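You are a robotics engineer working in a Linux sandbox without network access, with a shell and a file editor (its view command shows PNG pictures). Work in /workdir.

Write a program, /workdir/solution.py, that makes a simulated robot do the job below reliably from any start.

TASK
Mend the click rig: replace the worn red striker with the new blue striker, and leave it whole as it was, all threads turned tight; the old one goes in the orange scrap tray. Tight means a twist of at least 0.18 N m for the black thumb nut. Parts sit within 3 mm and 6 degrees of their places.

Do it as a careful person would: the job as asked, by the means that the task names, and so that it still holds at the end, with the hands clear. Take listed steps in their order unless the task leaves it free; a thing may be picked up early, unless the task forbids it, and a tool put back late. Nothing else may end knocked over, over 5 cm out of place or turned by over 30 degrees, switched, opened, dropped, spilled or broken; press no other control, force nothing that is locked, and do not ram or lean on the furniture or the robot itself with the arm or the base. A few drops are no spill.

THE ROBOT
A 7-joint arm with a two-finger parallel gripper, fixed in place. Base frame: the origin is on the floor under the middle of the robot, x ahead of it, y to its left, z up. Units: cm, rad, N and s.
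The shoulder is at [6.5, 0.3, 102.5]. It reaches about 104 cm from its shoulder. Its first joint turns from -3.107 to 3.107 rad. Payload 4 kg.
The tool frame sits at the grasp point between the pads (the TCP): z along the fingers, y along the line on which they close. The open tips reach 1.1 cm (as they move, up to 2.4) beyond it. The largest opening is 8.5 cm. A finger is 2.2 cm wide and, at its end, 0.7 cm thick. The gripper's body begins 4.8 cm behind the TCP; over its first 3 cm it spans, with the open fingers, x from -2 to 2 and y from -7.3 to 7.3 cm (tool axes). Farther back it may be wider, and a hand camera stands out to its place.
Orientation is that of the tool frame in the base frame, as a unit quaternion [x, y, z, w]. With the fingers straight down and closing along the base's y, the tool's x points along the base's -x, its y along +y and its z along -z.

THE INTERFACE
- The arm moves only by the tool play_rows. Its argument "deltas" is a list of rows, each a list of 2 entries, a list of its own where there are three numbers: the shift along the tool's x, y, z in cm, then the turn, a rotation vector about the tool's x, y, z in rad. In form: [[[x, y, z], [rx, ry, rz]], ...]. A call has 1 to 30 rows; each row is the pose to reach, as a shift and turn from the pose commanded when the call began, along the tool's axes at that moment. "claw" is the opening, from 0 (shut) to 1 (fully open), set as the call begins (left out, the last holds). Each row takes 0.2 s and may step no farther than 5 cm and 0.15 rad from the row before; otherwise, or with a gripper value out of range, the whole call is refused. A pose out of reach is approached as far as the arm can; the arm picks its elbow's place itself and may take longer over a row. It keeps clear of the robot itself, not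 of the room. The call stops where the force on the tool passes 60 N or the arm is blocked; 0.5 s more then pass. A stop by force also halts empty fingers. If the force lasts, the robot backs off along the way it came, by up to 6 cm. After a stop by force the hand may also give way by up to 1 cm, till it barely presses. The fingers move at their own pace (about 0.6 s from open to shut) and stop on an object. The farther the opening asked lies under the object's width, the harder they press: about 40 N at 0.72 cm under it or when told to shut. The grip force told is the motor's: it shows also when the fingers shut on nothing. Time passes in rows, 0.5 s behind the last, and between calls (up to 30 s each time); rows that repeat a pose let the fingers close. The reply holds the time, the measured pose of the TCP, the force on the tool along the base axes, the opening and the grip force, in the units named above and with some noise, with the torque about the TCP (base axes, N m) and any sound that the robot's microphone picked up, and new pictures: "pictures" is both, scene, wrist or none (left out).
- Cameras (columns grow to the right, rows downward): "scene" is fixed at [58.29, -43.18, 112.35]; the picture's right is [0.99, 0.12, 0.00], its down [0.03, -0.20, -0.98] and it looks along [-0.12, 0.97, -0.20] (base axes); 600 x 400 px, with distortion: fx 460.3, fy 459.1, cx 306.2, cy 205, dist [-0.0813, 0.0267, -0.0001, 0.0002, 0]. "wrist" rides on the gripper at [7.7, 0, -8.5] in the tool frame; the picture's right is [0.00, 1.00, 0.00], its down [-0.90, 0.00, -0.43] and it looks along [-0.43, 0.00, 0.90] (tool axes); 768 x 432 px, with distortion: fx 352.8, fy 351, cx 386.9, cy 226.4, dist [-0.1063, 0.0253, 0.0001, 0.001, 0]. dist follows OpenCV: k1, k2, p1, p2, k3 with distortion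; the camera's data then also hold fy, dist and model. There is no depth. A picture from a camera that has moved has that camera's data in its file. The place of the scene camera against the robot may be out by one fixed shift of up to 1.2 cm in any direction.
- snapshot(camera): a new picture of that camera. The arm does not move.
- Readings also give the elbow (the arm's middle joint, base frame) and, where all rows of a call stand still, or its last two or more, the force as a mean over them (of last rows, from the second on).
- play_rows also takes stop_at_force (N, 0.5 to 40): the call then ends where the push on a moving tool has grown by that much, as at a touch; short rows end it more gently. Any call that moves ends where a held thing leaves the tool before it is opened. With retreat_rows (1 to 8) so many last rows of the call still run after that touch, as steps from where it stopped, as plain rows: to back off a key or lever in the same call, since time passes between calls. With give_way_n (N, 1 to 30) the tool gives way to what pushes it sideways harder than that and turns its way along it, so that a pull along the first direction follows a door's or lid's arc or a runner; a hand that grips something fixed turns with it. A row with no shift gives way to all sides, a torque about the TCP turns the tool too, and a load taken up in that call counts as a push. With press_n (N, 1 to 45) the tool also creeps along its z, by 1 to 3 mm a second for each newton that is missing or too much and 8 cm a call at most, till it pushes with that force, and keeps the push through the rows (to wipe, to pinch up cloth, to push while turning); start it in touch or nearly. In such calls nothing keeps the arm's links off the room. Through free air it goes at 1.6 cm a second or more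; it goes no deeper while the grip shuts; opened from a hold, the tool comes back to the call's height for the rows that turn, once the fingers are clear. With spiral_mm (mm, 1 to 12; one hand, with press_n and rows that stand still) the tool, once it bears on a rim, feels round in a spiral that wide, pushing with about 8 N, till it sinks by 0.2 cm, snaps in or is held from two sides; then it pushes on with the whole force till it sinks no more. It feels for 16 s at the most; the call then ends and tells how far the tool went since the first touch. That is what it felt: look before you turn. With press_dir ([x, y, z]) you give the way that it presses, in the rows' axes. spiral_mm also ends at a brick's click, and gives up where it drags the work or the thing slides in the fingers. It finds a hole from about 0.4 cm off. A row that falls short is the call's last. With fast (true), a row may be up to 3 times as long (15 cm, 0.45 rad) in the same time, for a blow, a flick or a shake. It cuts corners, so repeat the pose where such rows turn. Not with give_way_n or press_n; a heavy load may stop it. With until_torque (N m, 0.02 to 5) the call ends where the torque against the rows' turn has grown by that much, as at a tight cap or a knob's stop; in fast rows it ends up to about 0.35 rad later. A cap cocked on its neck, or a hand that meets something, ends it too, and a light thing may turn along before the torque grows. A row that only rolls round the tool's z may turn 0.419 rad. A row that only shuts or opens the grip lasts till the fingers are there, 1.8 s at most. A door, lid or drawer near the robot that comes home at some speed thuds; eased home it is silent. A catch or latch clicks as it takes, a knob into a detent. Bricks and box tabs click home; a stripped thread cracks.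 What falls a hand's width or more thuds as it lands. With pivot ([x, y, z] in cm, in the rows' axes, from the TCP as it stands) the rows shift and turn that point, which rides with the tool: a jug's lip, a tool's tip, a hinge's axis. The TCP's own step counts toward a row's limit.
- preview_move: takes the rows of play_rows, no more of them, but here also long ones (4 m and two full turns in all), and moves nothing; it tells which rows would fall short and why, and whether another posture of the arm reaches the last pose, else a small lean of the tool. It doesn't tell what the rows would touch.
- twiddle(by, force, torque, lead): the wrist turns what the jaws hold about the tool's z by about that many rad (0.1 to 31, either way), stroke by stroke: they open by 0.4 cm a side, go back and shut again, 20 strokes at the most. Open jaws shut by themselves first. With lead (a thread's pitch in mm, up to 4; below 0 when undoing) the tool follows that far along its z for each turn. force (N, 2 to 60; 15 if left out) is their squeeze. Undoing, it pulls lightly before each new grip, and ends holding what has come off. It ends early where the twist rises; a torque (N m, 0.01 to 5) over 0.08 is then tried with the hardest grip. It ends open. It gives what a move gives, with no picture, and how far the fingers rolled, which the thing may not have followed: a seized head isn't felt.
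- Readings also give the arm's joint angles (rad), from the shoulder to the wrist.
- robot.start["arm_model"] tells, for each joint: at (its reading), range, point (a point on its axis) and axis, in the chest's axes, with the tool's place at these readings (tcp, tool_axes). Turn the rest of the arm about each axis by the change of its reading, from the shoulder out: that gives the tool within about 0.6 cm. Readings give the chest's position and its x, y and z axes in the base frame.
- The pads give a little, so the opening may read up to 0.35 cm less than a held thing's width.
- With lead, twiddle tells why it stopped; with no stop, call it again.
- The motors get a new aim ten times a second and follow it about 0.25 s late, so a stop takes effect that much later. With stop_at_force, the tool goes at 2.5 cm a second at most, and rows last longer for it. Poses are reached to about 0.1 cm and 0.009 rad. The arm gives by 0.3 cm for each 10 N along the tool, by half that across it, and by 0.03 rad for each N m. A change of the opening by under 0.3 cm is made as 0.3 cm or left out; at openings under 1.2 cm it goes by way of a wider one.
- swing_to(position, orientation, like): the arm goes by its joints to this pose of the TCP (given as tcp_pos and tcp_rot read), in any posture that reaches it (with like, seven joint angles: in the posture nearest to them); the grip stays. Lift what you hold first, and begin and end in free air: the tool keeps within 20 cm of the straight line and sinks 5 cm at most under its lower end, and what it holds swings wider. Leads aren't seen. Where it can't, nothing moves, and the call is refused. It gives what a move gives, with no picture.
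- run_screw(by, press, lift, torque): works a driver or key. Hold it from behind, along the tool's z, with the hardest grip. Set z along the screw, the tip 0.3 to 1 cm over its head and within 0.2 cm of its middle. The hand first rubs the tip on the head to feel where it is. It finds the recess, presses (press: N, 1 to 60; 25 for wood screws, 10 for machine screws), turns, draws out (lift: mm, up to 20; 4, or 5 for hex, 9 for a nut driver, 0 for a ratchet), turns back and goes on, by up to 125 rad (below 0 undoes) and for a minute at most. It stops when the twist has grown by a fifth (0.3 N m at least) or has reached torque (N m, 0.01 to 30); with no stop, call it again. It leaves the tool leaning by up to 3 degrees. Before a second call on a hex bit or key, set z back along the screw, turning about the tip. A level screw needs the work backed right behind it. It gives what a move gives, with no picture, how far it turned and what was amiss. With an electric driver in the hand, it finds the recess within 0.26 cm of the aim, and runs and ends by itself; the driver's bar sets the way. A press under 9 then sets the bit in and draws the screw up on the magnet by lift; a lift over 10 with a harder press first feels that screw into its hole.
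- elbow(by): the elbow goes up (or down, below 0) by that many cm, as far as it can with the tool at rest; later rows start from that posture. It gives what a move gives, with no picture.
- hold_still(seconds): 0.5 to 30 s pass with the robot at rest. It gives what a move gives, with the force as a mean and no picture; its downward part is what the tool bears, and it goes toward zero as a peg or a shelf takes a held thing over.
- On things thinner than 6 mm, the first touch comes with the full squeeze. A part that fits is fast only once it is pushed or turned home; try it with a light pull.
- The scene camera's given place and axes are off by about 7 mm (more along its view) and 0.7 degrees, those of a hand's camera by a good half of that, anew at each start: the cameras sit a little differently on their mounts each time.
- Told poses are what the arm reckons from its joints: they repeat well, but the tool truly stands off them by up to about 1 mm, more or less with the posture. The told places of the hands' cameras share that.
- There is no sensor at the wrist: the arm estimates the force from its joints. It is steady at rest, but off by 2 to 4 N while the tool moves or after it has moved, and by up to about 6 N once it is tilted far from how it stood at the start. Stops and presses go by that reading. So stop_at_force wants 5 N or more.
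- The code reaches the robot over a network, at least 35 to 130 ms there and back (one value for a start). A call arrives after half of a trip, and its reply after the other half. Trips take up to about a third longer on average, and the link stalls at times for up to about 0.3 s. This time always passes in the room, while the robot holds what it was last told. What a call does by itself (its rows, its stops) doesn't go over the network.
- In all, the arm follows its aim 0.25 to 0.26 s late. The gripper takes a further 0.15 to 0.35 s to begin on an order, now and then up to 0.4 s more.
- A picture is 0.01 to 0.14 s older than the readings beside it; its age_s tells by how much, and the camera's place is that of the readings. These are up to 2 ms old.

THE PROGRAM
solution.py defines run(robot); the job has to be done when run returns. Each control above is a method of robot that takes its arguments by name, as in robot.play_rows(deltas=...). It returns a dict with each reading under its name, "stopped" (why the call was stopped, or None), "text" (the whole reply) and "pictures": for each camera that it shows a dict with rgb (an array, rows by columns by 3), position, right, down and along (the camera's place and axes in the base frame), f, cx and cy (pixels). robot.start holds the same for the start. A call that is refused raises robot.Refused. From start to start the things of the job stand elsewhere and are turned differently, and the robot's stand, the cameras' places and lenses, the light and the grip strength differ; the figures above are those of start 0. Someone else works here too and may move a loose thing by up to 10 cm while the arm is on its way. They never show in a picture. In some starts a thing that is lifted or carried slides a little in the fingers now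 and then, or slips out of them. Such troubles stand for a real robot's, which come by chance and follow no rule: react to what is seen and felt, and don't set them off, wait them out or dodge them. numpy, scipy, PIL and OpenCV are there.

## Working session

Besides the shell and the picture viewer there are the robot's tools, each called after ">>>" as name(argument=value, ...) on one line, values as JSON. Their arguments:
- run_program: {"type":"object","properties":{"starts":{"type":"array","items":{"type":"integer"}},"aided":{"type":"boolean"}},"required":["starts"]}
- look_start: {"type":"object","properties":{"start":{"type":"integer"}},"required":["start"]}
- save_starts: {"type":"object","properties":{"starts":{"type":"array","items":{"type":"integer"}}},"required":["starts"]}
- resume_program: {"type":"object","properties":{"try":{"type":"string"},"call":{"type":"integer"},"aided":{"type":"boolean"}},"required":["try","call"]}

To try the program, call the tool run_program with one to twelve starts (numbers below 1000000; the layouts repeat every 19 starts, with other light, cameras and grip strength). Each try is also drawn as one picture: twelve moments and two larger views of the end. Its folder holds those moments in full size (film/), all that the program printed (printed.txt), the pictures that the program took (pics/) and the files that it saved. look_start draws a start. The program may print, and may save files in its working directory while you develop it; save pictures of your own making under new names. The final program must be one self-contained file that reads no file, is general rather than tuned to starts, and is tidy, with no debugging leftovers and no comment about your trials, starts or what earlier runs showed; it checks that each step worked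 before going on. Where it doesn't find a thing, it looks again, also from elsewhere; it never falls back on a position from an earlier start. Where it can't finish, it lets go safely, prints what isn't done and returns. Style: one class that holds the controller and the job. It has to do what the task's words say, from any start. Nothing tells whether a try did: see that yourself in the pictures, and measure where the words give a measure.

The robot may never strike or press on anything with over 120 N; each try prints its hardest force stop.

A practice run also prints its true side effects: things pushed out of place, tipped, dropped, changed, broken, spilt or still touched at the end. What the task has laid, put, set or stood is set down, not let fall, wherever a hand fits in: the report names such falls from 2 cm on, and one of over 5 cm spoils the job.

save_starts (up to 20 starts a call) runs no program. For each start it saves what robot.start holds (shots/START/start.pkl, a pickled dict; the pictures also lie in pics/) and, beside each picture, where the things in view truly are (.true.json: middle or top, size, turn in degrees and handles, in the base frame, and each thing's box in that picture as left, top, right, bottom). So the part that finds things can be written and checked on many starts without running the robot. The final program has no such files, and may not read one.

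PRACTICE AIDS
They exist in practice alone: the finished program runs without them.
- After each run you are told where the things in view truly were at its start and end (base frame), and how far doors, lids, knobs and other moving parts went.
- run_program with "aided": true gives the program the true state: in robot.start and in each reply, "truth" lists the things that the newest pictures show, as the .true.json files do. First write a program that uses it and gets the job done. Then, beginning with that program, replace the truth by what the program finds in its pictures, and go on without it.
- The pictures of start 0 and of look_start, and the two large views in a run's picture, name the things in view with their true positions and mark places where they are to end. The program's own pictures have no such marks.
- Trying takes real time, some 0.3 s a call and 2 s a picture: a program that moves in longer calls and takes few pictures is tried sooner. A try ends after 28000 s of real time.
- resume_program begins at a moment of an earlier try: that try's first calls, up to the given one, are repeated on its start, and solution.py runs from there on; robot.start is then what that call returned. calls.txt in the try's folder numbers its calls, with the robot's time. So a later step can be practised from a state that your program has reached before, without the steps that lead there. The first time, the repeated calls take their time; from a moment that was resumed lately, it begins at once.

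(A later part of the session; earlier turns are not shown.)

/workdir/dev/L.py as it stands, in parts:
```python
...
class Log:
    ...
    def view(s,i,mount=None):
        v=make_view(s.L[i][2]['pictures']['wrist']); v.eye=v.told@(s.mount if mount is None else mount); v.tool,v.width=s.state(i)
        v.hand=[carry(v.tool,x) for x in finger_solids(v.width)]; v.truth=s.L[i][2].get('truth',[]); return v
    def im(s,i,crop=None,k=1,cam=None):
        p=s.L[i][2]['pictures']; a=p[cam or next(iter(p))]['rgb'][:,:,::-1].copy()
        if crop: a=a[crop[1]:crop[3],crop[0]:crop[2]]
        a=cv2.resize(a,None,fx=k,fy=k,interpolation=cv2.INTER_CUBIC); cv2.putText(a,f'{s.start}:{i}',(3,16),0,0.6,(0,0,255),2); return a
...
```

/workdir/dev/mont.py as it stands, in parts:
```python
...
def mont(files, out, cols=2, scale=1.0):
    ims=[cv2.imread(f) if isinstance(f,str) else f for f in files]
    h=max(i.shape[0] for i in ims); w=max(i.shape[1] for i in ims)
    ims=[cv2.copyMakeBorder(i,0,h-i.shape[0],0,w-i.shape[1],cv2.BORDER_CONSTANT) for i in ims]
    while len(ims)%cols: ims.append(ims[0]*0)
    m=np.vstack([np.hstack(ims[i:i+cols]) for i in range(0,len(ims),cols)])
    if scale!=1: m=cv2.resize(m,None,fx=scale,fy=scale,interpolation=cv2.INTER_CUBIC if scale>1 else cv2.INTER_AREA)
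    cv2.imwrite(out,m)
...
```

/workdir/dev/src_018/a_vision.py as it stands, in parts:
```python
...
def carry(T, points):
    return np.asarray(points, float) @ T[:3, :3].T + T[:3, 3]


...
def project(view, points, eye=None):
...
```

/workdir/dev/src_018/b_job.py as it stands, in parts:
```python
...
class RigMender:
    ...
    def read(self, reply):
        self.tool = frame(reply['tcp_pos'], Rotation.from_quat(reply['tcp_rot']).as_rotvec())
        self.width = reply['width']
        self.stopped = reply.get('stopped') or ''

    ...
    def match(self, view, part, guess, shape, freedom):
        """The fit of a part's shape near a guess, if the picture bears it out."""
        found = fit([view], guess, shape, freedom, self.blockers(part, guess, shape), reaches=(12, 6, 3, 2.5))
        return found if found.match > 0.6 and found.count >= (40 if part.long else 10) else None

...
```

>>> run_program(starts=[100,101,102,103,104,105,106,107,108,109,110,111], aided=true)

```text
start 100: the program ran to its end; ended at 922 s after 324 calls; force stops 0; side effects: none; picture: runs/018_start100/film.png
truly, at the start (base frame, cm): new blue striker middle [48.5, 63.0, 79.0], turned 0.0 degrees; blue striker middle [28.1, 59.0, 82.4], turned 0.0 degrees; orange buffer middle [24.9, 59.0, 85.5], turned 0.0 degrees; orange buffer middle [28.1, 59.0, 85.5], turned 0.0 degrees; white coil block middle [26.5, 59.0, 87.7], turned 0.0 degrees; yellow clamp bar middle [26.5, 59.0, 89.3], turned 0.0 degrees; black thumb nut middle [17.7, 59.0, 90.4], turned 0.0 degrees; black thumb nut middle [35.3, 59.0, 90.4], turned 0.0 degrees; worn red striker middle [24.9, 59.0, 82.4], turned 0.0 degrees; orange scrap tray top [0.5, 63.0, 75.4], turned 0.0 degrees
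truly, at the end (base frame, cm): new blue striker middle [24.9, 59.0, 82.4], turned -44.0 degrees; blue striker middle [28.1, 59.0, 82.4], turned 0.0 degrees; orange buffer middle [24.9, 59.0, 85.5], turned 0.0 degrees; orange buffer middle [28.1, 59.0, 85.5], turned 0.0 degrees; white coil block middle [26.5, 49.2, 76.6], turned -3.0 degrees; yellow clamp bar middle [26.5, 40.5, 75.3], turned 0.0 degrees; black thumb nut middle [2.4, 47.5, 75.8], turned 180.0 degrees; black thumb nut middle [44.5, 47.5, 75.8], turned -179.0 degrees; worn red striker middle [-0.2, 62.8, 76.2], turned -89.0 degrees; orange scrap tray top [0.2, 62.9, 75.4], turned 1.0 degrees; right mouse button middle [24.7, 60.7, 78.9], turned to -0.0 degrees (shut 0.0, open 1.0); left mouse button middle [28.3, 60.7, 78.9], turned to -0.0 degrees (shut 0.0, open 1.0); yellow speed button middle [26.5, 62.4, 79.6], slid to -0.0 (shut 0.0, open 0.1); yellow thumb button middle [29.6, 62.1, 78.4], slid to -0.0 (shut 0.0, open 0.1); frosted light guide middle [26.5, 64.4, 79.0], turned 0.0 degrees; finished mouse middle [26.5, 63.3, 78.1], turned 0.0 degrees
truly, parts that move: left mouse button turns from 0 (shut) to 1 (open) degrees: -0 at the start, -0 to -0 on the way, -0 at the end; right mouse button turns from 0 (shut) to 1 (open) degrees: -0 at the start, -0 to -0 on the way, -0 at the end; yellow speed button slides from 0 (shut) to 1 (open) mm: -0 at the start, -0 to -0 on the way, -0 at the end; yellow thumb button slides from 0 (shut) to 1 (open) mm: -0 at the start, -0 to -0 on the way, -0 at the end; scroll wheel turns from 0 (shut) to 360 (open) degrees: -0 at the start, -0 to -0 on the way, -0 at the end
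trying again: the worn striker slipped out of the fingers
trying again: the coil block slipped out of the fingers
stopped: the coil block is nowhere to be seen. Not done: put on the coil block; put on the clamp bar; tighten the left thumb nut; tighten the right thumb nut

start 101: the program ran to its end; ended at 413 s after 113 calls; force stops 0; side effects: none; picture: runs/018_start101/film.png
truly, at the start (base frame, cm): new blue striker middle [71.8, 17.3, 79.0], turned -45.0 degrees; blue striker middle [54.5, 28.9, 82.4], turned -45.0 degrees; white coil block middle [53.4, 30.1, 87.7], turned -45.0 degrees; yellow clamp bar middle [53.4, 30.1, 89.3], turned -45.0 degrees; black thumb nut middle [47.2, 36.3, 90.4], turned -45.0 degrees; black thumb nut middle [59.6, 23.8, 90.4], turned -45.0 degrees; worn red striker middle [52.3, 31.2, 82.4], turned -45.0 degrees; orange scrap tray top [37.8, 51.3, 75.4], turned -45.0 degrees
truly, at the end (base frame, cm): new blue striker middle [71.8, 17.3, 79.0], turned -45.0 degrees; blue striker middle [54.5, 28.9, 82.4], turned -45.0 degrees; white coil block middle [53.4, 30.1, 87.7], turned -45.0 degrees; yellow clamp bar middle [53.4, 30.1, 89.3], turned -45.0 degrees; black thumb nut middle [27.6, 28.2, 76.3], turned -72.0 degrees; black thumb nut middle [59.6, 23.8, 90.4], turned -45.0 degrees; worn red striker middle [52.3, 31.2, 82.4], turned -45.0 degrees; left mouse button middle [55.9, 30.0, 78.9], turned to -0.0 degrees (shut 0.0, open 1.0); right mouse button middle [53.3, 32.5, 78.9], turned to -0.0 degrees (shut 0.0, open 1.0); finished mouse middle [56.5, 33.1, 78.1], turned -45.0 degrees; white palm cover middle [59.2, 35.9, 78.6], turned -45.0 degrees; orange scrap tray middle [37.8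, 51.3, 76.2], turned -45.0 degrees
truly, parts that move: right mouse button turns from 0 (shut) to 1 (open) degrees: -0 at the start, -0 to -0 on the way, -0 at the end; left mouse button turns from 0 (shut) to 1 (open) degrees: -0 at the start, -0 to -0 on the way, -0 at the end; yellow speed button slides from 0 (shut) to 1 (open) mm: -0 at the start, -0 to -0 on the way, -0 at the end; yellow thumb button slides from 0 (shut) to 1 (open) mm: -0 at the start, -0 to -0 on the way, -0 at the end; scroll wheel turns from 0 (shut) to 360 (open) degrees: -0 at the start, -0 to -0 on the way, -0 at the end
trying again: the left thumb nut slipped out of the fingers
trying again: the left thumb nut is no longer where it was seen
trying again: the left thumb nut is no longer where it was seen
trying again: the left thumb nut is no longer where it was seen
trying again: the left thumb nut is no longer where it was seen
trying again: the left thumb nut is no longer where it was seen
stopped: the same step went wrong again and again. Not done: take off the left thumb nut; take off the right thumb nut; take off the clamp bar; take off the coil block; tell the worn striker from the good one; take off the buffer; lay the worn striker in the tray; put on the new striker; put on the buffer; put on the coil block; put on the clamp bar; tighten the left thumb nut; tighten the right thumb nut

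start 102: the program ran to its end; ended at 2362 s after 171 calls; force stops 0; side effects: none; picture: runs/018_start102/film.png
truly, at the start (base frame, cm): new blue striker middle [71.8, 17.3, 79.0], turned -45.0 degrees; blue striker middle [54.5, 28.9, 82.4], turned -45.0 degrees; orange buffer middle [52.3, 31.2, 85.5], turned -45.0 degrees; orange buffer middle [54.5, 28.9, 85.5], turned -45.0 degrees; white coil block middle [53.4, 30.1, 87.7], turned -45.0 degrees; yellow clamp bar middle [53.4, 30.1, 89.3], turned -45.0 degrees; black thumb nut middle [47.2, 36.3, 90.4], turned -45.0 degrees; black thumb nut middle [59.6, 23.8, 90.4], turned -45.0 degrees; worn red striker middle [52.3, 31.2, 82.4], turned -45.0 degrees; orange scrap tray top [37.8, 51.3, 75.4], turned -45.0 degrees; orange scrap tray middle [37.8, 51.3, 76.2], turned -45.0 degrees; right mouse button middle [53.3, 32.5, 78.9], turned to -0.0 degrees (shut 0.0, open 1.0); scroll wheel middle [54.0, 30.7, 78.6], turned to -0.0 degrees (shut 0.0, open 360.0); left mouse button middle [55.9, 30.0, 78.9], turned to -0.0 degrees (shut 0.0, open 1.0); finished mouse middle [56.5, 33.1, 78.1], turned -45.0 degrees
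truly, at the end (base frame, cm): new blue striker middle [71.8, 17.3, 79.0], turned -45.0 degrees; blue striker middle [54.5, 28.9, 82.4], turned -45.0 degrees; orange buffer middle [52.3, 31.2, 85.5], turned -45.0 degrees; orange buffer middle [54.5, 28.9, 85.5], turned -45.0 degrees; white coil block middle [53.4, 30.1, 87.7], turned -45.0 degrees; yellow clamp bar middle [53.4, 30.1, 89.3], turned -45.0 degrees; black thumb nut middle [28.2, 38.9, 75.8], turned 132.0 degrees; black thumb nut middle [59.6, 23.8, 91.1], turned 15.0 degrees; worn red striker middle [52.3, 31.2, 82.4], turned -45.0 degrees; orange scrap tray top [37.8, 51.3, 75.4], turned -45.0 degrees; scroll wheel middle [54.0, 30.7, 78.6], turned to -0.0 degrees (shut 0.0, open 360.0); right mouse button middle [53.3, 32.5, 78.9], turned to -0.0 degrees (shut 0.0, open 1.0); left mouse button middle [55.9, 30.0, 78.9], turned to -0.0 degrees (shut 0.0, open 1.0); finished mouse middle [56.5, 33.1, 78.1], turned -45.0 degrees; white palm cover middle [59.2, 35.9, 78.6], turned -45.0 degrees; orange scrap tray middle [37.8, 51.3, 76.2], turned -45.0 degrees
truly, parts that move: right mouse button turns from 0 (shut) to 1 (open) degrees: -0 at the start, -0 to -0 on the way, -0 at the end; scroll wheel turns from 0 (shut) to 360 (open) degrees: -0 at the start, -0 to -0 on the way, -0 at the end; left mouse button turns from 0 (shut) to 1 (open) degrees: -0 at the start, -0 to -0 on the way, -0 at the end; yellow speed button slides from 0 (shut) to 1 (open) mm: -0 at the start, -0 to -0 on the way, -0 at the end; yellow thumb button slides from 0 (shut) to 1 (open) mm: -0 at the start, -0 to -0 on the way, -0 at the end
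trying again: the right thumb nut slipped out of the fingers
trying again: the fingers missed the right thumb nut
trying again: the nut is not between the fingers
trying again: the nut is not between the fingers
trying again: the nut is not between the fingers
trying again: the nut is not between the fingers
stopped: the same step went wrong again and again. Not done: take off the right thumb nut; take off the clamp bar; take off the coil block; tell the worn striker from the good one; take off the buffer; lay the worn striker in the tray; put on the new striker; put on the buffer; put on the coil block; put on the clamp bar; tighten the left thumb nut; tighten the right thumb nut

start 103: the program ran to its end; ended at 1241 s after 548 calls; force stops 0; side effects: rig nut on the floor; picture: runs/018_start103/film.png
truly, at the start (base frame, cm): new blue striker middle [71.8, 17.3, 79.0], turned -45.0 degrees; blue striker middle [54.5, 28.9, 82.4], turned -45.0 degrees; orange buffer middle [52.3, 31.2, 85.5], turned -45.0 degrees; orange buffer middle [54.5, 28.9, 85.5], turned -45.0 degrees; white coil block middle [53.4, 30.1, 87.7], turned -45.0 degrees; yellow clamp bar middle [53.4, 30.1, 89.3], turned -45.0 degrees; black thumb nut middle [47.2, 36.3, 90.4], turned -45.0 degrees; black thumb nut middle [59.6, 23.8, 90.4], turned -45.0 degrees; worn red striker middle [52.3, 31.2, 82.4], turned -45.0 degrees; orange scrap tray top [37.8, 51.3, 75.4], turned -45.0 degrees
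truly, at the end (base frame, cm): new blue striker middle [52.3, 31.1, 82.4], turned -45.0 degrees; blue striker middle [54.5, 28.9, 82.4], turned -45.0 degrees; orange buffer middle [52.2, 31.1, 85.5], turned -65.0 degrees; orange buffer middle [54.5, 28.9, 85.5], turned -45.0 degrees; white coil block middle [53.3, 30.1, 87.7], turned -45.0 degrees; yellow clamp bar middle [53.4, 30.0, 89.3], turned -45.0 degrees; black thumb nut middle [58.2, 8.9, 76.3], turned 30.0 degrees; worn red striker middle [36.6, 51.8, 76.2], turned 89.0 degrees; orange scrap tray top [37.9, 51.3, 75.4], turned -45.0 degrees; right mouse button middle [53.3, 32.5, 78.9], turned to -0.0 degrees (shut 0.0, open 1.0); left mouse button middle [55.9, 30.0, 78.9], turned to -0.0 degrees (shut 0.0, open 1.0); finished mouse middle [56.5, 33.1, 78.1], turned -45.0 degrees; white palm cover middle [59.2, 35.9, 78.6], turned -45.0 degrees; orange scrap tray middle [37.9, 51.3, 76.2], turned -45.0 degrees
truly, parts that move: yellow speed button slides from 0 (shut) to 1 (open) mm: -0 at the start, -0 to -0 on the way, -0 at the end; left mouse button turns from 0 (shut) to 1 (open) degrees: -0 at the start, -0 to -0 on the way, -0 at the end; right mouse button turns from 0 (shut) to 1 (open) degrees: -0 at the start, -0 to -0 on the way, -0 at the end; yellow thumb button slides from 0 (shut) to 1 (open) mm: -0 at the start, -0 to -0 on the way, -0 at the end; scroll wheel turns from 0 (shut) to 360 (open) degrees: -0 at the start, -0 to -0 on the way, -0 at the end
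trying again: the right thumb nut slipped out of the fingers
trying again: the buffer slipped out of the fingers
trying again: the left thumb nut slipped out of the fingers
trying again: the left thumb nut is no longer where it was seen
stopped: the left thumb nut is nowhere to be seen. Not done: tighten the left thumb nut; tighten the right thumb nut

start 104: the program ran to its end; ended at 626 s after 139 calls; force stops 0; side effects: rig nut on the floor; picture: runs/018_start104/film.png
truly, at the start (base frame, cm): new blue striker middle [71.8, 17.3, 79.0], turned -45.0 degrees; blue striker middle [54.5, 28.9, 82.4], turned -45.0 degrees; orange buffer middle [52.3, 31.2, 85.5], turned -45.0 degrees; orange buffer middle [54.5, 28.9, 85.5], turned -45.0 degrees; white coil block middle [53.4, 30.1, 87.7], turned -45.0 degrees; yellow clamp bar middle [53.4, 30.1, 89.3], turned -45.0 degrees; black thumb nut middle [47.2, 36.3, 90.4], turned -45.0 degrees; black thumb nut middle [59.6, 23.8, 90.4], turned -45.0 degrees; worn red striker middle [52.3, 31.2, 82.4], turned -45.0 degrees; orange scrap tray top [37.8, 51.3, 75.4], turned -45.0 degrees
truly, at the end (base frame, cm): new blue striker middle [71.8, 17.3, 79.0], turned -45.0 degrees; blue striker middle [54.5, 28.9, 82.4], turned -45.0 degrees; orange buffer middle [52.3, 31.2, 85.5], turned -45.0 degrees; orange buffer middle [54.5, 28.9, 85.5], turned -45.0 degrees; white coil block middle [53.4, 30.1, 87.7], turned -45.0 degrees; yellow clamp bar middle [53.4, 30.1, 89.3], turned -45.0 degrees; black thumb nut middle [28.3, 38.9, 75.8], turned 133.0 degrees; worn red striker middle [52.3, 31.2, 82.4], turned -45.0 degrees; orange scrap tray top [37.8, 51.3, 75.4], turned -45.0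 degrees; right mouse button middle [53.3, 32.5, 78.9], turned to -0.0 degrees (shut 0.0, open 1.0); left mouse button middle [55.9, 30.0, 78.9], turned to -0.0 degrees (shut 0.0, open 1.0); finished mouse middle [56.5, 33.1, 78.1], turned -45.0 degrees; white palm cover middle [59.2, 35.9, 78.6], turned -45.0 degrees; orange scrap tray middle [37.8, 51.3, 76.2], turned -45.0 degrees; leaflet middle [65.4, 55.0, 88.3], turned -48.0 degrees
truly, parts that move: left mouse button turns from 0 (shut) to 1 (open) degrees: -0 at the start, -0 to -0 on the way, -0 at the end; right mouse button turns from 0 (shut) to 1 (open) degrees: -0 at the start, -0 to -0 on the way, -0 at the end; yellow speed button slides from 0 (shut) to 1 (open) mm: -0 at the start, -0 to -0 on the way, -0 at the end; yellow thumb button slides from 0 (shut) to 1 (open) mm: -0 at the start, -0 to -0 on the way, -0 at the end; scroll wheel turns from 0 (shut) to 360 (open) degrees: -0 at the start, -0 to -0 on the way, -0 at the end
trying again: the right thumb nut slipped out of the fingers
stopped: the right thumb nut is nowhere to be seen. Not done: take off the right thumb nut; take off the clamp bar; take off the coil block; tell the worn striker from the good one; take off the buffer; lay the worn striker in the tray; put on the new striker; put on the buffer; put on the coil block; put on the clamp bar; tighten the left thumb nut; tighten the right thumb nut

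start 105: the program ran to its end; ended at 865 s after 276 calls; force stops 0; side effects: none; picture: runs/018_start105/film.png
truly, at the start (base frame, cm): new blue striker middle [64.7, 31.5, 79.0], turned -45.0 degrees; blue striker middle [47.4, 43.1, 82.4], turned -45.0 degrees; orange buffer middle [45.2, 45.3, 85.5], turned -45.0 degrees; orange buffer middle [47.4, 43.1, 85.5], turned -45.0 degrees; white coil block middle [46.3, 44.2, 87.7], turned -45.0 degrees; yellow clamp bar middle [46.3, 44.2, 89.3], turned -45.0 degrees; black thumb nut middle [40.1, 50.4, 90.4], turned -45.0 degrees; black thumb nut middle [52.5, 38.0, 90.4], turned -45.0 degrees; worn red striker middle [45.2, 45.3, 82.4], turned -45.0 degrees; orange scrap tray top [34.6, 58.5, 75.4], turned -125.0 degrees; left mouse button middle [48.8, 44.1, 78.9], turned to -0.0 degrees (shut 0.0, open 1.0); yellow speed button middle [48.7, 46.6, 79.6], slid to -0.0 (shut 0.0, open 0.1); right mouse button middle [46.2, 46.7, 78.9], turned to -0.0 degrees (shut 0.0, open 1.0); finished mouse middle [49.4, 47.3, 78.1], turned -45.0 degrees; white palm cover middle [52.1, 50.0, 78.6], turned -45.0 degrees
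truly, at the end (base frame, cm): new blue striker middle [50.8, 27.9, 75.8], turned -119.0 degrees; blue striker middle [47.4, 43.1, 82.4], turned -45.0 degrees; orange buffer middle [27.6, 46.7, 75.7], turned -45.0 degrees; orange buffer middle [47.4, 43.1, 85.5], turned -45.0 degrees; white coil block middle [38.3, 36.1, 76.3], turned -45.0 degrees; yellow clamp bar middle [33.2, 31.1, 75.3], turned -45.0 degrees; black thumb nut middle [21.2, 53.2, 75.8], turned 127.0 degrees; black thumb nut middle [45.2, 19.9, 75.8], turned 135.0 degrees; worn red striker middle [33.5, 58.1, 76.2], turned 115.0 degrees; orange scrap tray top [34.6, 58.5, 75.4], turned -125.0 degrees; right mouse button middle [46.2, 46.7, 78.9], turned to -0.0 degrees (shut 0.0, open 1.0); left mouse button middle [48.8, 44.1, 78.9], turned to -0.0 degrees (shut 0.0, open 1.0); yellow speed button middle [48.7, 46.6, 79.6], slid to -0.0 (shut 0.0, open 0.1); yellow thumb button middle [50.7, 44.2, 78.4], slid to -0.0 (shut 0.0, open 0.1); frosted light guide middle [50.1, 48.0, 79.0], turned -45.0 degrees; finished mouse middle [49.4, 47.3, 78.1], turned -45.0 degrees
truly, parts that move: left mouse button turns from 0 (shut) to 1 (open) degrees: -0 at the start, -0 to -0 on the way, -0 at the end; yellow speed button slides from 0 (shut) to 1 (open) mm: -0 at the start, -0 to -0 on the way, -0 at the end; right mouse button turns from 0 (shut) to 1 (open) degrees: -0 at the start, -0 to -0 on the way, -0 at the end; yellow thumb button slides from 0 (shut) to 1 (open) mm: -0 at the start, -0 to -0 on the way, -0 at the end; scroll wheel turns from 0 (shut) to 360 (open) degrees: -0 at the start, -0 to -0 on the way, -0 at the end
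trying again: the new striker slipped out of the fingers
trying again: the new striker does not keep still
trying again: the new striker is no longer where it was seen
trying again: the new striker is no longer where it was seen
trying again: the new striker is no longer where it was seen
trying again: the new striker is no longer where it was seen
stopped: the same step went wrong again and again. Not done: put on the new striker; put on the buffer; put on the coil block; put on the clamp bar; tighten the left thumb nut; tighten the right thumb nut

start 106: the program ran to its end; ended at 639 s after 145 calls; force stops 0; side effects: rig nut is still touched; picture: runs/018_start106/film.png
truly, at the start (base frame, cm): new blue striker middle [71.8, 17.3, 79.0], turned -45.0 degrees; blue striker middle [54.5, 28.9, 82.4], turned -45.0 degrees; orange buffer middle [52.3, 31.2, 85.5], turned -45.0 degrees; orange buffer middle [54.5, 28.9, 85.5], turned -45.0 degrees; white coil block middle [53.4, 30.1, 87.7], turned -45.0 degrees; yellow clamp bar middle [53.4, 30.1, 89.3], turned -45.0 degrees; black thumb nut middle [47.2, 36.3, 90.4], turned -45.0 degrees; black thumb nut middle [59.6, 23.8, 90.4], turned -45.0 degrees; worn red striker middle [52.3, 31.2, 82.4], turned -45.0 degrees; orange scrap tray top [37.8, 51.3, 75.4], turned -45.0 degrees
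truly, at the end (base frame, cm): new blue striker middle [71.8, 17.3, 79.0], turned -45.0 degrees; blue striker middle [54.5, 28.9, 82.4], turned -45.0 degrees; orange buffer middle [52.3, 31.2, 85.5], turned -45.0 degrees; orange buffer middle [54.5, 28.9, 85.5], turned -45.0 degrees; white coil block middle [53.4, 30.1, 87.7], turned -45.0 degrees; yellow clamp bar middle [53.4, 30.1, 89.3], turned -45.0 degrees; black thumb nut middle [28.3, 38.9, 75.8], turned -177.0 degrees; black thumb nut middle [46.6, 22.7, 100.9], turned -137.0 degrees; worn red striker middle [52.3, 31.2, 82.4], turned -45.0 degrees; orange scrap tray top [37.8, 51.3, 75.4], turned -45.0 degrees; scroll wheel middle [54.0, 30.7, 78.6], turned to -0.0 degrees (shut 0.0, open 360.0); left mouse button middle [55.9, 30.0, 78.9], turned to -0.0 degrees (shut 0.0, open 1.0); right mouse button middle [53.3, 32.5, 78.9], turned to -0.0 degrees (shut 0.0, open 1.0); finished mouse middle [56.5, 33.1, 78.1], turned -45.0 degrees; white palm cover middle [59.2, 35.9, 78.6], turned -45.0 degrees; orange scrap tray middle [37.8, 51.3, 76.2], turned -45.0 degrees
truly, parts that move: left mouse button turns from 0 (shut) to 1 (open) degrees: -0 at the start, -0 to -0 on the way, -0 at the end; yellow speed button slides from 0 (shut) to 1 (open) mm: -0 at the start, -0 to -0 on the way, -0 at the end; scroll wheel turns from 0 (shut) to 360 (open) degrees: -0 at the start, -0 to -0 on the way, -0 at the end; right mouse button turns from 0 (shut) to 1 (open) degrees: -0 at the start, -0 to -0 on the way, -0 at the end; yellow thumb button slides from 0 (shut) to 1 (open) mm: -0 at the start, -0 to -0 on the way, -0 at the end
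trying again: the left thumb nut slipped out of the fingers
trying again: the right thumb nut slipped out of the fingers
trying again: the right thumb nut is no longer where it was seen
trying again: the arm has no way to a pose
while setting down: the arm has no way to a pose
trying again: the arm has no way to a pose
while setting down: the arm has no way to a pose
trying again: the arm has no way to a pose
while setting down: the arm has no way to a pose
trying again: the arm has no way to a pose
while setting down: the arm has no way to a pose
stopped: the same step went wrong again and again. Not done: take off the right thumb nut; take off the clamp bar; take off the coil block; tell the worn striker from the good one; take off the buffer; lay the worn striker in the tray; put on the new striker; put on the buffer; put on the coil block; put on the clamp bar; tighten the left thumb nut; tighten the right thumb nut
while setting down: the arm has no way to a pose

start 107: the program ran to its end; ended at 502 s after 167 calls; force stops 0; side effects: rig nut on the floor; picture: runs/018_start107/film.png
truly, at the start (base frame, cm): new blue striker middle [68.2, 20.9, 79.0], turned -45.0 degrees; blue striker middle [51.0, 32.5, 82.4], turned -45.0 degrees; orange buffer middle [48.7, 34.7, 85.5], turned -45.0 degrees; orange buffer middle [51.0, 32.5, 85.5], turned -45.0 degrees; white coil block middle [49.9, 33.6, 87.7], turned -45.0 degrees; yellow clamp bar middle [49.9, 33.6, 89.3], turned -45.0 degrees; black thumb nut middle [43.6, 39.8, 90.4], turned -45.0 degrees; black thumb nut middle [56.1, 27.4, 90.4], turned -45.0 degrees; worn red striker middle [48.7, 34.7, 82.4], turned -45.0 degrees; orange scrap tray top [34.3, 54.8, 75.4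], turned -45.0 degrees; right mouse button middle [49.8, 36.1, 78.9], turned to -0.0 degrees (shut 0.0, open 1.0); left mouse button middle [52.3, 33.5, 78.9], turned to -0.0 degrees (shut 0.0, open 1.0); finished mouse middle [52.9, 36.7, 78.1], turned -45.0 degrees; white palm cover middle [55.7, 39.4, 78.6], turned -45.0 degrees; orange scrap tray middle [34.3, 54.8, 76.2], turned -45.0 degrees
truly, at the end (base frame, cm): new blue striker middle [68.2, 20.9, 79.0], turned -45.0 degrees; blue striker middle [51.0, 32.5, 82.4], turned -45.0 degrees; orange buffer middle [48.7, 34.7, 85.5], turned -45.0 degrees; orange buffer middle [51.0, 32.5, 85.5], turned -45.0 degrees; white coil block middle [49.9, 33.6, 87.7], turned -45.0 degrees; yellow clamp bar middle [49.9, 33.6, 89.3], turned -45.0 degrees; black thumb nut middle [56.1, 27.4, 90.4], turned -45.0 degrees; worn red striker middle [48.7, 34.7, 82.4], turned -45.0 degrees; orange scrap tray top [34.3, 54.8, 75.4], turned -45.0 degrees; left mouse button middle [52.3, 33.5, 78.9], turned to -0.0 degrees (shut 0.0, open 1.0); right mouse button middle [49.8, 36.1, 78.9], turned to -0.0 degrees (shut 0.0, open 1.0); finished mouse middle [52.9, 36.7, 78.1], turned -45.0 degrees; white palm cover middle [55.7, 39.4, 78.6], turned -45.0 degrees; orange scrap tray middle [34.3, 54.8, 76.2], turned -45.0 degrees
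truly, parts that move: right mouse button turns from 0 (shut) to 1 (open) degrees: -0 at the start, -0 to -0 on the way, -0 at the end; left mouse button turns from 0 (shut) to 1 (open) degrees: -0 at the start, -0 to -0 on the way, -0 at the end; yellow speed button slides from 0 (shut) to 1 (open) mm: -0 at the start, -0 to -0 on the way, -0 at the end; yellow thumb button slides from 0 (shut) to 1 (open) mm: -0 at the start, -0 to -0 on the way, -0 at the end; scroll wheel turns from 0 (shut) to 360 (open) degrees: -0 at the start, -0 to -0 on the way, -0 at the end
trying again: the left thumb nut slipped out of the fingers
trying again: the left thumb nut is no longer where it was seen
trying again: the left thumb nut is no longer where it was seen
trying again: the left thumb nut is no longer where it was seen
trying again: the left thumb nut is no longer where it was seen
trying again: the left thumb nut is no longer where it was seen
stopped: the same step went wrong again and again. Not done: take off the left thumb nut; take off the right thumb nut; take off the clamp bar; take off the coil block; tell the worn striker from the good one; take off the buffer; lay the worn striker in the tray; put on the new striker; put on the buffer; put on the coil block; put on the clamp bar; tighten the left thumb nut; tighten the right thumb nut

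start 108: the program ran to its end; ended at 764 s after 227 calls; force stops 0; side effects: rig striker worn was dropped, not set down; picture: runs/018_start108/film.png
truly, at the start (base frame, cm): new blue striker middle [71.8, 17.3, 79.0], turned -45.0 degrees; blue striker middle [54.5, 28.9, 82.4], turned -45.0 degrees; orange buffer middle [52.3, 31.2, 85.5], turned -45.0 degrees; orange buffer middle [54.5, 28.9, 85.5], turned -45.0 degrees; white coil block middle [53.4, 30.1, 87.7], turned -45.0 degrees; yellow clamp bar middle [53.4, 30.1, 89.3], turned -45.0 degrees; black thumb nut middle [47.2, 36.3, 90.4], turned -45.0 degrees; black thumb nut middle [59.6, 23.8, 90.4], turned -45.0 degrees; worn red striker middle [52.3, 31.2, 82.4], turned -45.0 degrees; orange scrap tray top [37.8, 51.3, 75.4], turned -45.0 degrees
truly, at the end (base frame, cm): new blue striker middle [71.8, 17.3, 79.0], turned -45.0 degrees; blue striker middle [54.5, 28.9, 82.4], turned -45.0 degrees; orange buffer middle [34.6, 32.5, 75.7], turned -45.0 degrees; orange buffer middle [54.5, 28.9, 85.5], turned -45.0 degrees; white coil block middle [45.3, 21.9, 76.3], turned -45.0 degrees; yellow clamp bar middle [40.2, 17.0, 75.3], turned -44.0 degrees; black thumb nut middle [28.1, 38.9, 75.8], turned 136.0 degrees; worn red striker middle [49.8, 54.6, 75.8], turned 61.0 degrees; orange scrap tray top [37.8, 51.3, 75.4], turned -45.0 degrees; right mouse button middle [53.3, 32.5, 78.9], turned to -0.0 degrees (shut 0.0, open 1.0); left mouse button middle [55.9, 30.0, 78.9], turned to -0.0 degrees (shut 0.0, open 1.0); yellow speed button middle [55.8, 32.4, 79.6], slid to -0.0 (shut 0.0, open 0.1); yellow thumb button middle [57.8, 30.1, 78.4], slid to -0.0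 (shut 0.0, open 0.1); frosted light guide middle [57.2, 33.9, 79.0], turned -45.0 degrees; finished mouse middle [56.5, 33.1, 78.1], turned -45.0 degrees; white palm cover middle [59.2, 35.9, 78.6], turned -45.0 degrees
truly, parts that move: left mouse button turns from 0 (shut) to 1 (open) degrees: -0 at the start, -0 to -0 on the way, -0 at the end; right mouse button turns from 0 (shut) to 1 (open) degrees: -0 at the start, -0 to -0 on the way, -0 at the end; yellow speed button slides from 0 (shut) to 1 (open) mm: -0 at the start, -0 to -0 on the way, -0 at the end; yellow thumb button slides from 0 (shut) to 1 (open) mm: -0 at the start, -0 to -0 on the way, -0 at the end; scroll wheel turns from 0 (shut) to 360 (open) degrees: -0 at the start, -0 to -0 on the way, -0 at the end
trying again: the worn striker slipped out of the fingers
trying again: there is no room to take the worn striker
trying again: there is no room to take the worn striker
trying again: there is no room to take the worn striker
trying again: there is no room to take the worn striker
trying again: there is no room to take the worn striker
stopped: the same step went wrong again and again. Not done: lay the worn striker in the tray; put on the new striker; put on the buffer; put on the coil block; put on the clamp bar; tighten the left thumb nut; tighten the right thumb nut

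start 109: the program ran to its end; ended at 668 s after 151 calls; force stops 0; side effects: rig nut on the floor; picture: runs/018_start109/film.png
truly, at the start (base frame, cm): new blue striker middle [58.0, -33.5, 79.0], turned -90.0 degrees; blue striker middle [54.0, -13.1, 82.4], turned -90.0 degrees; orange buffer middle [54.0, -9.9, 85.5], turned -90.0 degrees; orange buffer middle [54.0, -13.1, 85.5], turned -90.0 degrees; white coil block middle [54.0, -11.5, 87.7], turned -90.0 degrees; yellow clamp bar middle [54.0, -11.5, 89.3], turned -90.0 degrees; black thumb nut middle [54.0, -2.7, 90.4], turned -90.0 degrees; black thumb nut middle [54.0, -20.3, 90.4], turned -90.0 degrees; worn red striker middle [54.0, -9.9, 82.4], turned -90.0 degrees; orange scrap tray top [53.4, 6.4, 75.4], turned -16.0 degrees; right mouse button middle [55.7, -9.7, 78.9], turned to -0.0 degrees (shut 0.0, open 1.0); left mouse button middle [55.7, -13.3, 78.9], turned to -0.0 degrees (shut 0.0, open 1.0); finished mouse middle [58.4, -11.5, 78.1], turned -90.0 degrees; white palm cover middle [62.2, -11.5, 78.6], turned -90.0 degrees; orange scrap tray middle [53.4, 6.4, 76.2], turned -16.0 degrees
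truly, at the end (base frame, cm): new blue striker middle [58.0, -33.5, 79.0], turned -90.0 degrees; blue striker middle [54.0, -13.1, 82.4], turned -90.0 degrees; orange buffer middle [54.0, -9.9, 85.5], turned -90.0 degrees; orange buffer middle [54.0, -13.1, 85.5], turned -90.0 degrees; white coil block middle [54.0, -11.5, 87.7], turned -90.0 degrees; yellow clamp bar middle [54.0, -11.5, 89.3], turned -90.0 degrees; black thumb nut middle [42.5, 12.5, 75.8], turned 68.0 degrees; worn red striker middle [54.0, -9.9, 82.4], turned -90.0 degrees; orange scrap tray top [53.4, 6.4, 75.4], turned -16.0 degrees; left mouse button middle [55.7, -13.3, 78.9], turned to -0.0 degrees (shut 0.0, open 1.0); right mouse button middle [55.7, -9.7, 78.9], turned to -0.0 degrees (shut 0.0, open 1.0); finished mouse middle [58.4, -11.5, 78.1], turned -90.0 degrees; white palm cover middle [62.2, -11.5, 78.6], turned -90.0 degrees; orange scrap tray middle [53.4, 6.4, 76.2], turned -16.0 degrees
truly, parts that move: right mouse button turns from 0 (shut) to 1 (open) degrees: -0 at the start, -0 to -0 on the way, -0 at the end; left mouse button turns from 0 (shut) to 1 (open) degrees: -0 at the start, -0 to -0 on the way, -0 at the end; yellow speed button slides from 0 (shut) to 1 (open) mm: -0 at the start, -0 to -0 on the way, -0 at the end; yellow thumb button slides from 0 (shut) to 1 (open) mm: -0 at the start, -0 to -0 on the way, -0 at the end; scroll wheel turns from 0 (shut) to 360 (open) degrees: -0 at the start, -0 to -0 on the way, -0 at the end
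trying again: the left thumb nut slipped out of the fingers
trying again: the right thumb nut slipped out of the fingers
stopped: the right thumb nut is nowhere to be seen. Not done: take off the right thumb nut; take off the clamp bar; take off the coil block; tell the worn striker from the good one; take off the buffer; lay the worn striker in the tray; put on the new striker; put on the buffer; put on the coil block; put on the clamp bar; tighten the left thumb nut; tighten the right thumb nut

start 110: the program ran to its end; ended at 479 s after 156 calls; force stops 0; side effects: none; picture: runs/018_start110/film.png
truly, at the start (base frame, cm): new blue striker middle [71.8, 17.3, 79.0], turned -45.0 degrees; blue striker middle [54.5, 28.9, 82.4], turned -45.0 degrees; orange buffer middle [52.3, 31.2, 85.5], turned -45.0 degrees; orange buffer middle [54.5, 28.9, 85.5], turned -45.0 degrees; white coil block middle [53.4, 30.1, 87.7], turned -45.0 degrees; yellow clamp bar middle [53.4, 30.1, 89.3], turned -45.0 degrees; black thumb nut middle [47.2, 36.3, 90.4], turned -45.0 degrees; black thumb nut middle [59.6, 23.8, 90.4], turned -45.0 degrees; worn red striker middle [52.3, 31.2, 82.4], turned -45.0 degrees; orange scrap tray top [37.8, 51.3, 75.4], turned -45.0 degrees
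truly, at the end (base frame, cm): new blue striker middle [71.8, 17.3, 79.0], turned -45.0 degrees; blue striker middle [54.5, 28.9, 82.4], turned -45.0 degrees; orange buffer middle [52.3, 31.2, 85.5], turned -45.0 degrees; orange buffer middle [54.5, 28.9, 85.5], turned -45.0 degrees; white coil block middle [53.4, 30.1, 87.7], turned -45.0 degrees; yellow clamp bar middle [53.4, 30.1, 89.3], turned -45.0 degrees; black thumb nut middle [42.2, 44.0, 76.3], turned 81.0 degrees; black thumb nut middle [59.6, 23.8, 90.4], turned -45.0 degrees; worn red striker middle [52.3, 31.2, 82.4], turned -45.0 degrees; orange scrap tray top [37.8, 51.3, 75.4], turned -45.0 degrees; left mouse button middle [55.9, 30.0, 78.9], turned to -0.0 degrees (shut 0.0, open 1.0); right mouse button middle [53.3, 32.5, 78.9], turned to -0.0 degrees (shut 0.0, open 1.0); finished mouse middle [56.5, 33.1, 78.1], turned -45.0 degrees; white palm cover middle [59.2, 35.9, 78.6], turned -45.0 degrees; orange scrap tray middle [37.8, 51.3, 76.2], turned -45.0 degrees; leaflet middle [79.0, 48.0, 88.3], turned -63.0 degrees
truly, parts that move: left mouse button turns from 0 (shut) to 1 (open) degrees: -0 at the start, -0 to -0 on the way, -0 at the end; right mouse button turns from 0 (shut) to 1 (open) degrees: -0 at the start, -0 to -0 on the way, -0 at the end; yellow speed button slides from 0 (shut) to 1 (open) mm: -0 at the start, -0 to -0 on the way, -0 at the end; yellow thumb button slides from 0 (shut) to 1 (open) mm: -0 at the start, -0 to -0 on the way, -0 at the end; scroll wheel turns from 0 (shut) to 360 (open) degrees: -0 at the start, -0 to -0 on the way, -0 at the end
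trying again: the left thumb nut slipped out of the fingers
trying again: the left thumb nut is no longer where it was seen
trying again: the left thumb nut is no longer where it was seen
trying again: the left thumb nut is no longer where it was seen
trying again: the left thumb nut is no longer where it was seen
trying again: the left thumb nut is no longer where it was seen
stopped: the same step went wrong again and again. Not done: take off the left thumb nut; take off the right thumb nut; take off the clamp bar; take off the coil block; tell the worn striker from the good one; take off the buffer; lay the worn striker in the tray; put on the new striker; put on the buffer; put on the coil block; put on the clamp bar; tighten the left thumb nut; tighten the right thumb nut

start 111: the program ran to its end; ended at 771 s after 268 calls; force stops 0; side effects: none; picture: runs/018_start111/film.png
truly, at the start (base frame, cm): new blue striker middle [20.8, -75.3, 79.0], turned -135.0 degrees; blue striker middle [32.4, -58.1, 82.4], turned -135.0 degrees; orange buffer middle [34.7, -55.8, 85.5], turned -135.0 degrees; orange buffer middle [32.4, -58.1, 85.5], turned -135.0 degrees; white coil block middle [33.6, -56.9, 87.7], turned -135.0 degrees; yellow clamp bar middle [33.6, -56.9, 89.3], turned -135.0 degrees; black thumb nut middle [39.8, -50.7, 90.4], turned -135.0 degrees; black thumb nut middle [27.4, -63.2, 90.4], turned -135.0 degrees; worn red striker middle [34.7, -55.8, 82.4], turned -135.0 degrees; orange scrap tray top [54.8, -41.4, 75.4], turned -135.0 degrees
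truly, at the end (base frame, cm): new blue striker middle [20.8, -75.3, 79.0], turned -135.0 degrees; blue striker middle [32.4, -58.1, 82.4], turned -135.0 degrees; orange buffer middle [36.1, -38.2, 75.7], turned -135.0 degrees; orange buffer middle [32.4, -58.1, 85.5], turned -135.0 degrees; white coil block middle [25.4, -48.8, 76.3], turned -135.0 degrees; yellow clamp bar middle [20.5, -43.8, 75.3], turned -135.0 degrees; black thumb nut middle [42.4, -31.8, 75.8], turned 45.0 degrees; black thumb nut middle [12.7, -61.5, 75.8], turned 45.0 degrees; worn red striker middle [49.7, -47.7, 77.0], turned -110.0 degrees; orange scrap tray top [54.8, -41.4, 75.4], turned -135.0 degrees; left mouse button middle [33.5, -59.4, 78.9], turned to -0.0 degrees (shut 0.0, open 1.0); right mouse button middle [36.1, -56.8, 78.9], turned to -0.0 degrees (shut 0.0, open 1.0); yellow speed button middle [36.0, -59.3, 79.6], slid to -0.0 (shut 0.0, open 0.1); yellow thumb button middle [33.6, -61.3, 78.4], slid to -0.0 (shut 0.0, open 0.1); frosted light guide middle [37.4, -60.8, 79.0], turned -135.0 degrees; finished mouse middle [36.7, -60.0, 78.1], turned -135.0 degrees
truly, parts that move: left mouse button turns from 0 (shut) to 1 (open) degrees: -0 at the start, -0 to -0 on the way, -0 at the end; right mouse button turns from 0 (shut) to 1 (open) degrees: -0 at the start, -0 to -0 on the way, -0 at the end; yellow speed button slides from 0 (shut) to 1 (open) mm: -0 at the start, -0 to -0 on the way, -0 at the end; yellow thumb button slides from 0 (shut) to 1 (open) mm: -0 at the start, -0 to -0 on the way, -0 at the end; scroll wheel turns from 0 (shut) to 360 (open) degrees: -0 at the start, -0 to -0 on the way, -0 at the end
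trying again: the clamp bar slipped out of the fingers
trying again: the worn striker slipped out of the fingers
trying again: the worn striker is no longer where it was seen
trying again: the worn striker is no longer where it was seen
trying again: the worn striker is no longer where it was seen
trying again: the worn striker is no longer where it was seen
trying again: the fingers missed the worn striker
stopped: the same step went wrong again and again. Not done: lay the worn striker in the tray; put on the new striker; put on the buffer; put on the coil block; put on the clamp bar; tighten the left thumb nut; tighten the right thumb nut
```

```bash
cd /workdir; cat > dev/drops.py <<'EOF'
import sys,re,glob
for f in sorted(glob.glob(f'/workdir/runs/{sys.argv[1]}_start*/trace.txt')):
    L=open(f).read().split('\n'); print('##',f.split('/')[-2]); on=False; snap=None; seen=[]; none=0
    for l in L:
        m=re.match(r'\[(\d+)\] snap',l)
        if m: snap=m[1]
        if l.startswith('>>> DROP') or ('slipped' in l and not on): on=True; n=0; print(re.sub(' +',' ',l)); continue
        if l.startswith('=== step'): on=False
        if on and 'sight' in l and 'tray' not in l:
            if l.endswith('None'): none+=1; first=snap if none==1 else first; continue
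            n+=1
            if n<=int(sys.argv[2]): print('  ',(f'({none} None from {first})' if none else ''),snap,re.sub(' +',' ',re.sub(r'.*?(standing|lying|upturned)',r'\1',l)))
            none=0
    if none: print('  ',none,'None from',first)
EOF
python3 dev/drops.py 018 3
```

```text
## 018_start100
>>> DROP worn striker [-11.59 1.78 19.22]
    180 lying [-19.32 9.78 -0. ] y89.8 up0.000 err [0.22 0.01 0.03] tilt 90
    184 lying [-19.39 9.78 0. ] y86.8 up0.000 err [0.1 0.01 0.03] tilt 90
>>> DROP coil block [-0.03 -5.32 19.81]
   14 None from 271
## 018_start101
>>> DROP left thumb nut [-24. -11.49 15.49]
    65 lying [-16.7 -19. 0. ] y63.3 up0.000 err [-0.03 -0. 0.05] tilt 90
   (1 None from 69) 75 lying [-16.66 -19.03 0. ] y64.6 up0.000 err [ 0.02 -0.04 0.05] tilt 90
   (1 None from 79) 85 lying [-16.67 -19.03 0. ] y64.3 up0.000 err [ 0.01 -0.03 0.05] tilt 90
   1 None from 109
## 018_start102
>>> DROP right thumb nut [ 8.92 0.08 19.96]
    80 standing [ 8.79 0.02 15.34] y-0.0 up1.000 err [-0.09 -0.06 -0.03] tilt 0
    84 standing [ 8.79 0. 15.33] y-0.0 up1.000 err [-0.09 -0.07 -0.04] tilt 0
    99 standing [ 8.79 0.01 15.35] y-0.0 up1.000 err [-0.09 -0.06 -0.02] tilt 0
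## 018_start103
>>> DROP right thumb nut [16.45 -9.57 20. ]
    85 standing [19.72 -5.08 -0. ] y-18.6 up1.000 err [ 0.11 -0.02 -0. ] tilt 180
    89 upturned [19.74 -5.06 0. ] y-18.6 up-1.000 err [0.14 0. 0.02] tilt 180
    93 upturned [19.63 -4.96 0. ] y-18.6 up-1.000 err [0.03 0.11 0.02] tilt 180
>>> DROP buffer [-1.59 -0.03 17.41]
    178 standing [-1.6 0. 9.8] y0.0 up1.000 err [0.02 0.02 0.02] tilt 0
    182 standing [-1.6 0. 9.8] y0.0 up1.000 err [0.02 0.02 0.02] tilt 0
>>> DROP left thumb nut [-20.93 -9.15 19.97]
   (11 None from 441) 485 standing [-20.63 7.77 0. ] y-0.0 up1.000 err [-38.97 19.35 -0.5 ] tilt 90
   15 None from 489
## 018_start104
>>> DROP right thumb nut [ 18.01 -11.5 6.32]
   14 None from 86
## 018_start105
>>> DROP new striker [ 4.72 0.91 19.22]
    208 lying [15.59 -8.04 0. ] y15.3 up0.000 err [-0.15 0.02 0. ] tilt 90
    212 lying [15.15 -8.18 -0. ] y-163.0 up0.000 err [1.33 0.44 0. ] tilt 90
    216 lying [15.67 -8.03 -0. ] y15.8 up0.000 err [-0.07 0.02 0. ] tilt 90
   1 None from 272
## 018_start106
!!! park: the left thumb nut slipped out of the fingers
    54 standing [-20.61 -8.33 0. ] y98.3 up1.000 err [ 0.08 0.09 -0.08] tilt 0
    58 standing [-20.61 -8.34 0. ] y98.3 up1.000 err [ 0.07 0.08 -0.08] tilt 0
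>>> DROP right thumb nut [ 8.73 0.04 19.99]
    95 lying [ 5.59 1.45 14.6 ] y-89.4 up0.000 
   (2 None from 99) 108 standing [23.4 -1.37 -0. ] y-89.4 up1.000 
    112 upturned [23.43 -1.34 -0. ] y-89.4 up-1.000 
## 018_start107
>>> DROP left thumb nut [-17.57 -6.65 20.02]
   (13 None from 56) 108 lying [ 8.93 0.02 14.6 ] y-175.5 up0.000 err [0.73 0.03 0.54] tilt 0
   (2 None from 112) 121 lying [ 8.87 -0.05 14.6 ] y167.1 up0.000 err [ 0.66 -0.19 0.54] tilt 0
   (2 None from 125) 134 lying [ 8.9 -0.03 14.6 ] y165.7 up0.000 err [ 0.69 -0.19 0.54] tilt 0
   1 None from 164
## 018_start108
>>> DROP coil block [ 0.05 -11.47 -0.03]
>>> DROP worn striker [-13.57 2.17 19.23]
    183 lying [-19.42 14.95 -0. ] y-162.4 up0.000 err [1.31 0.46 0.05] tilt 90
    193 lying [-19.4 14.93 0. ] y-161.4 up0.000 err [1.32 0.46 0.05] tilt 90
    203 lying [-19.42 14.93 0. ] y-162.1 up0.000 err [1.3 0.45 0.05] tilt 90
## 018_start109
>>> DROP left thumb nut [-21.88 -9.85 19.98]
    56 standing [-21.83 -9.91 0. ] y-9.6 up1.000 err [ 0.02 -0.06 -0.05] tilt 0
    60 standing [-21.87 -9.9 0. ] y-9.6 up1.000 err [-0.01 -0.05 -0.05] tilt 0
>>> DROP right thumb nut [10.32 -1.95 19.99]
   14 None from 98
## 018_start110
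>>> DROP left thumb nut [-20.25 -8.63 19.98]
   (1 None from 56) 60 lying [-17.3 2.22 -0. ] y38.2 up0.000 err [ 0.07 -0.07 0.06] tilt 90
   (4 None from 64) 82 lying [-17.23 2.33 0. ] y31.1 up0.000 err [0.11 0.1 0.06] tilt 90
   (4 None from 86) 104 lying [-17.26 2.31 0. ] y30.6 up0.000 err [0.08 0.08 0.06] tilt 90
   1 None from 152
## 018_start111
>>> DROP clamp bar [ -0.04 -18.51 15.54]
    109 standing [ 0.01 -18.47 0. ] y0.1 up1.000 err [0.03 0.16 0.05] tilt 0
    113 standing [ -0.02 -18.48 0. ] y0.1 up1.000 err [0. 0.16 0.05] tilt 0
!!! find: the worn striker slipped out of the fingers
    201 standing [-17.42 4.8 -0. ] y0.3 up1.000 err [0.5 0.04 1.35] tilt 56
   (1 None from 205) 215 lying [-18.7 4.89 -0. ] y-9.3 up0.000 err [-1.76 0.29 -1.18] tilt 56
   (1 None from 219) 229 lying [-19.18 4.94 -0. ] y171.6 up0.000 err [-0.27 0.03 -1.18] tilt 56
```

```bash
cd /workdir && for s in 106 111; do grep -v "fit m" runs/018_start$s/trace.txt | grep -E "^\[|!!!|DROP" | grep -B7 -m1 -E "^!!! (park|find)" | sed 's/  */ /g' | cut -c1-150; echo; done; grep -v "fit m" runs/018_start102/trace.txt | awk '/^\[84\]/,/^\[108\]/' | grep -E "twid|!!!|w=0.0" | sed 's/  */ /g' | cut -c1-190; cat > /tmp/v.py <<'EOF'
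exec(open('/workdir/dev/L.py').read())
ims=[]
for s,i,word in ((101,65,'thumb'),(101,69,'thumb'),(110,60,'thumb'),(110,64,'thumb'),(105,208,'new blue'),(105,212,'new blue'),(108,183,'worn'),(111,201,'worn'),(100,271,'block'),(100,275,'block'),(102,84,'thumb'),(103,485,None)):
    lg=Log(f'018_start{s}'); v=lg.view(i)
    c=[np.array(t['centre']) for t in v.truth if word and word in t['name'] and 'centre' in t and (t['centre'][2]<80 or s==102)] or [carry(lg.rig,(-20.63,7.77,1))]
    c=min(c,key=lambda c:np.linalg.norm(c-v.tool[:3,3])); r=200 if word=='block' else 80
    u=np.clip(project(v,c).astype(int),r,(768-r,432-r)); ims.append(lg.im(i,(u[0]-r,u[1]-r,u[0]+r,u[1]+r),160/r))
mont(ims,'/tmp/a.png',4)
EOF
python3 /tmp/v.py
```

```text
[43] play_ t=75.9 [-8.76 -0.02 17.32] y-0.0 w=4.37 Fz=0.2 stop_at_force=10.00 
[44] twidd t=138.8 [-8.88 -0.01 17.66] y-80.0 w=4.16 Fz=0.0 by=-31.00 lead=-1.25 force=30.00 fingers rolled: -14.312
[45] twidd t=210.7 [-8.86 -0.03 18.01] y-79.5 w=4.16 Fz=-1.8 by=-31.00 lead=-1.25 force=30.00 fingers rolled: -12.566
[46] twidd t=278.6 [-8.81 0.02 18.77] y-79.5 w=2.81 Fz=-1.3 by=-31.00 lead=-1.25 force=30.00 fingers rolled: -12.566 | stopped: it has come off its th
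[47] play_ t=280.9 [-8.8 0.05 21.37] y-79.5 w=2.81 Fz=-3.0 stop_at_force=20.00 
[48] play_ t=281.8 [-8.87 -0.03 22.73] y-79.5 w=2.81 Fz=-4.0 
[49] swing t=291.0 [-20.5 -8.27 21.19] y98.3 w=0.0 Fz=-1.4 heard: thud | stopped: the held thing left the tool; the commanded pose is now the measured
!!! park: the left thumb nut slipped out of the fingers

[98] hold_ t=559.2 [ 2.04 -5.51 22.72] y0.2 w=2.42 Fz=-0.5 seconds=0.50 
[99] snap wrist
[100] swing t=561.4 [ 2.04 -18.49 22.74] y0.2 w=2.42 Fz=-0.5 
[101] play_ t=562.8 [ 1.96 -18.52 18.08] y0.2 w=2.42 Fz=0.3 
>>> DROP clamp bar [ -0.04 -18.51 15.54]
[102] play_ t=564.0 [ 1.96 -18.52 18.09] y0.2 w=2.9 Fz=1.1 claw=0.34 heard: thud
[103] play_ t=565.3 [ 1.96 -18.52 18.09] y0.2 w=0.0 Fz=1.0 claw=0.00 
!!! park: the clamp bar slipped out of the fingers

[87] twidd t=594.4 [ 8.8 0.06 18.2 ] y141.9 w=4.06 Fz=-0.7 by=-31.00 lead=-1.25 force=30.00 fingers rolled: -4.852 | stopped: it turns too hard, or the strokes slip, at about 0.65 N m
[88] twidd t=665.1 [ 8.81 0.03 18.39] y-108.5 w=4.13 Fz=-1.7 by=-31.00 lead=-1.25 force=30.00 torque=1.00 fingers rolled: -11.345
[89] twidd t=713.9 [ 8.87 0.02 18.56] y141.1 w=4.17 Fz=-3.2 by=-31.00 lead=-1.25 force=30.00 fingers rolled: -3.63 | stopped: it turns too hard, or the strokes slip, at about 0.64 N m
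[90] twidd t=765.7 [ 8.83 0.05 18.67] y95.5 w=4.17 Fz=-1.7 by=-31.00 lead=-1.25 force=30.00 torque=1.00 fingers rolled: -5.061 | stopped: it turns too hard, or the strokes slip, at about 0.6
[91] twidd t=802.2 [ 8.76 0.04 18.79] y-170.6 w=4.17 Fz=-0.9 by=-31.00 lead=-1.25 force=30.00 torque=1.00 fingers rolled: -4.102 | stopped: it turns too hard, or the strokes slip, at about 0
[92] twidd t=864.7 [ 8.85 0.1 19.04] y-111.0 w=4.17 Fz=0.1 by=-31.00 lead=-1.25 force=30.00 torque=1.00 fingers rolled: -10.472
[93] twidd t=925.9 [ 8.8 0.05 19.06] y140.9 w=4.13 Fz=-1.0 by=-31.00 lead=-1.25 force=30.00 fingers rolled: -3.421 | stopped: it turns too hard, or the strokes slip, at about 0.64 N m
!!! pick: the fingers missed the right thumb nut
[106] twidd t=1009.4 [ 8.82 0. 18.25] y106.4 w=4.1 Fz=-2.2 by=-31.00 lead=-1.25 force=30.00 fingers rolled: -7.54 | stopped: it turns too hard, or the strokes slip, at about 0.64 N m
[107] twidd t=1077.3 [ 8.84 0.07 18.52] y-104.1 w=4.21 Fz=-1.3 by=-31.00 lead=-1.25 force=30.00 torque=1.00 fingers rolled: -12.043
[108] twidd t=1126.2 [ 8.87 0.03 18.69] y140.5 w=4.06 Fz=-2.4 by=-31.00 lead=-1.25 force=30.00 fingers rolled: -3.456 | stopped: it turns too hard, or the strokes slip, at about 0.66 N m
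```

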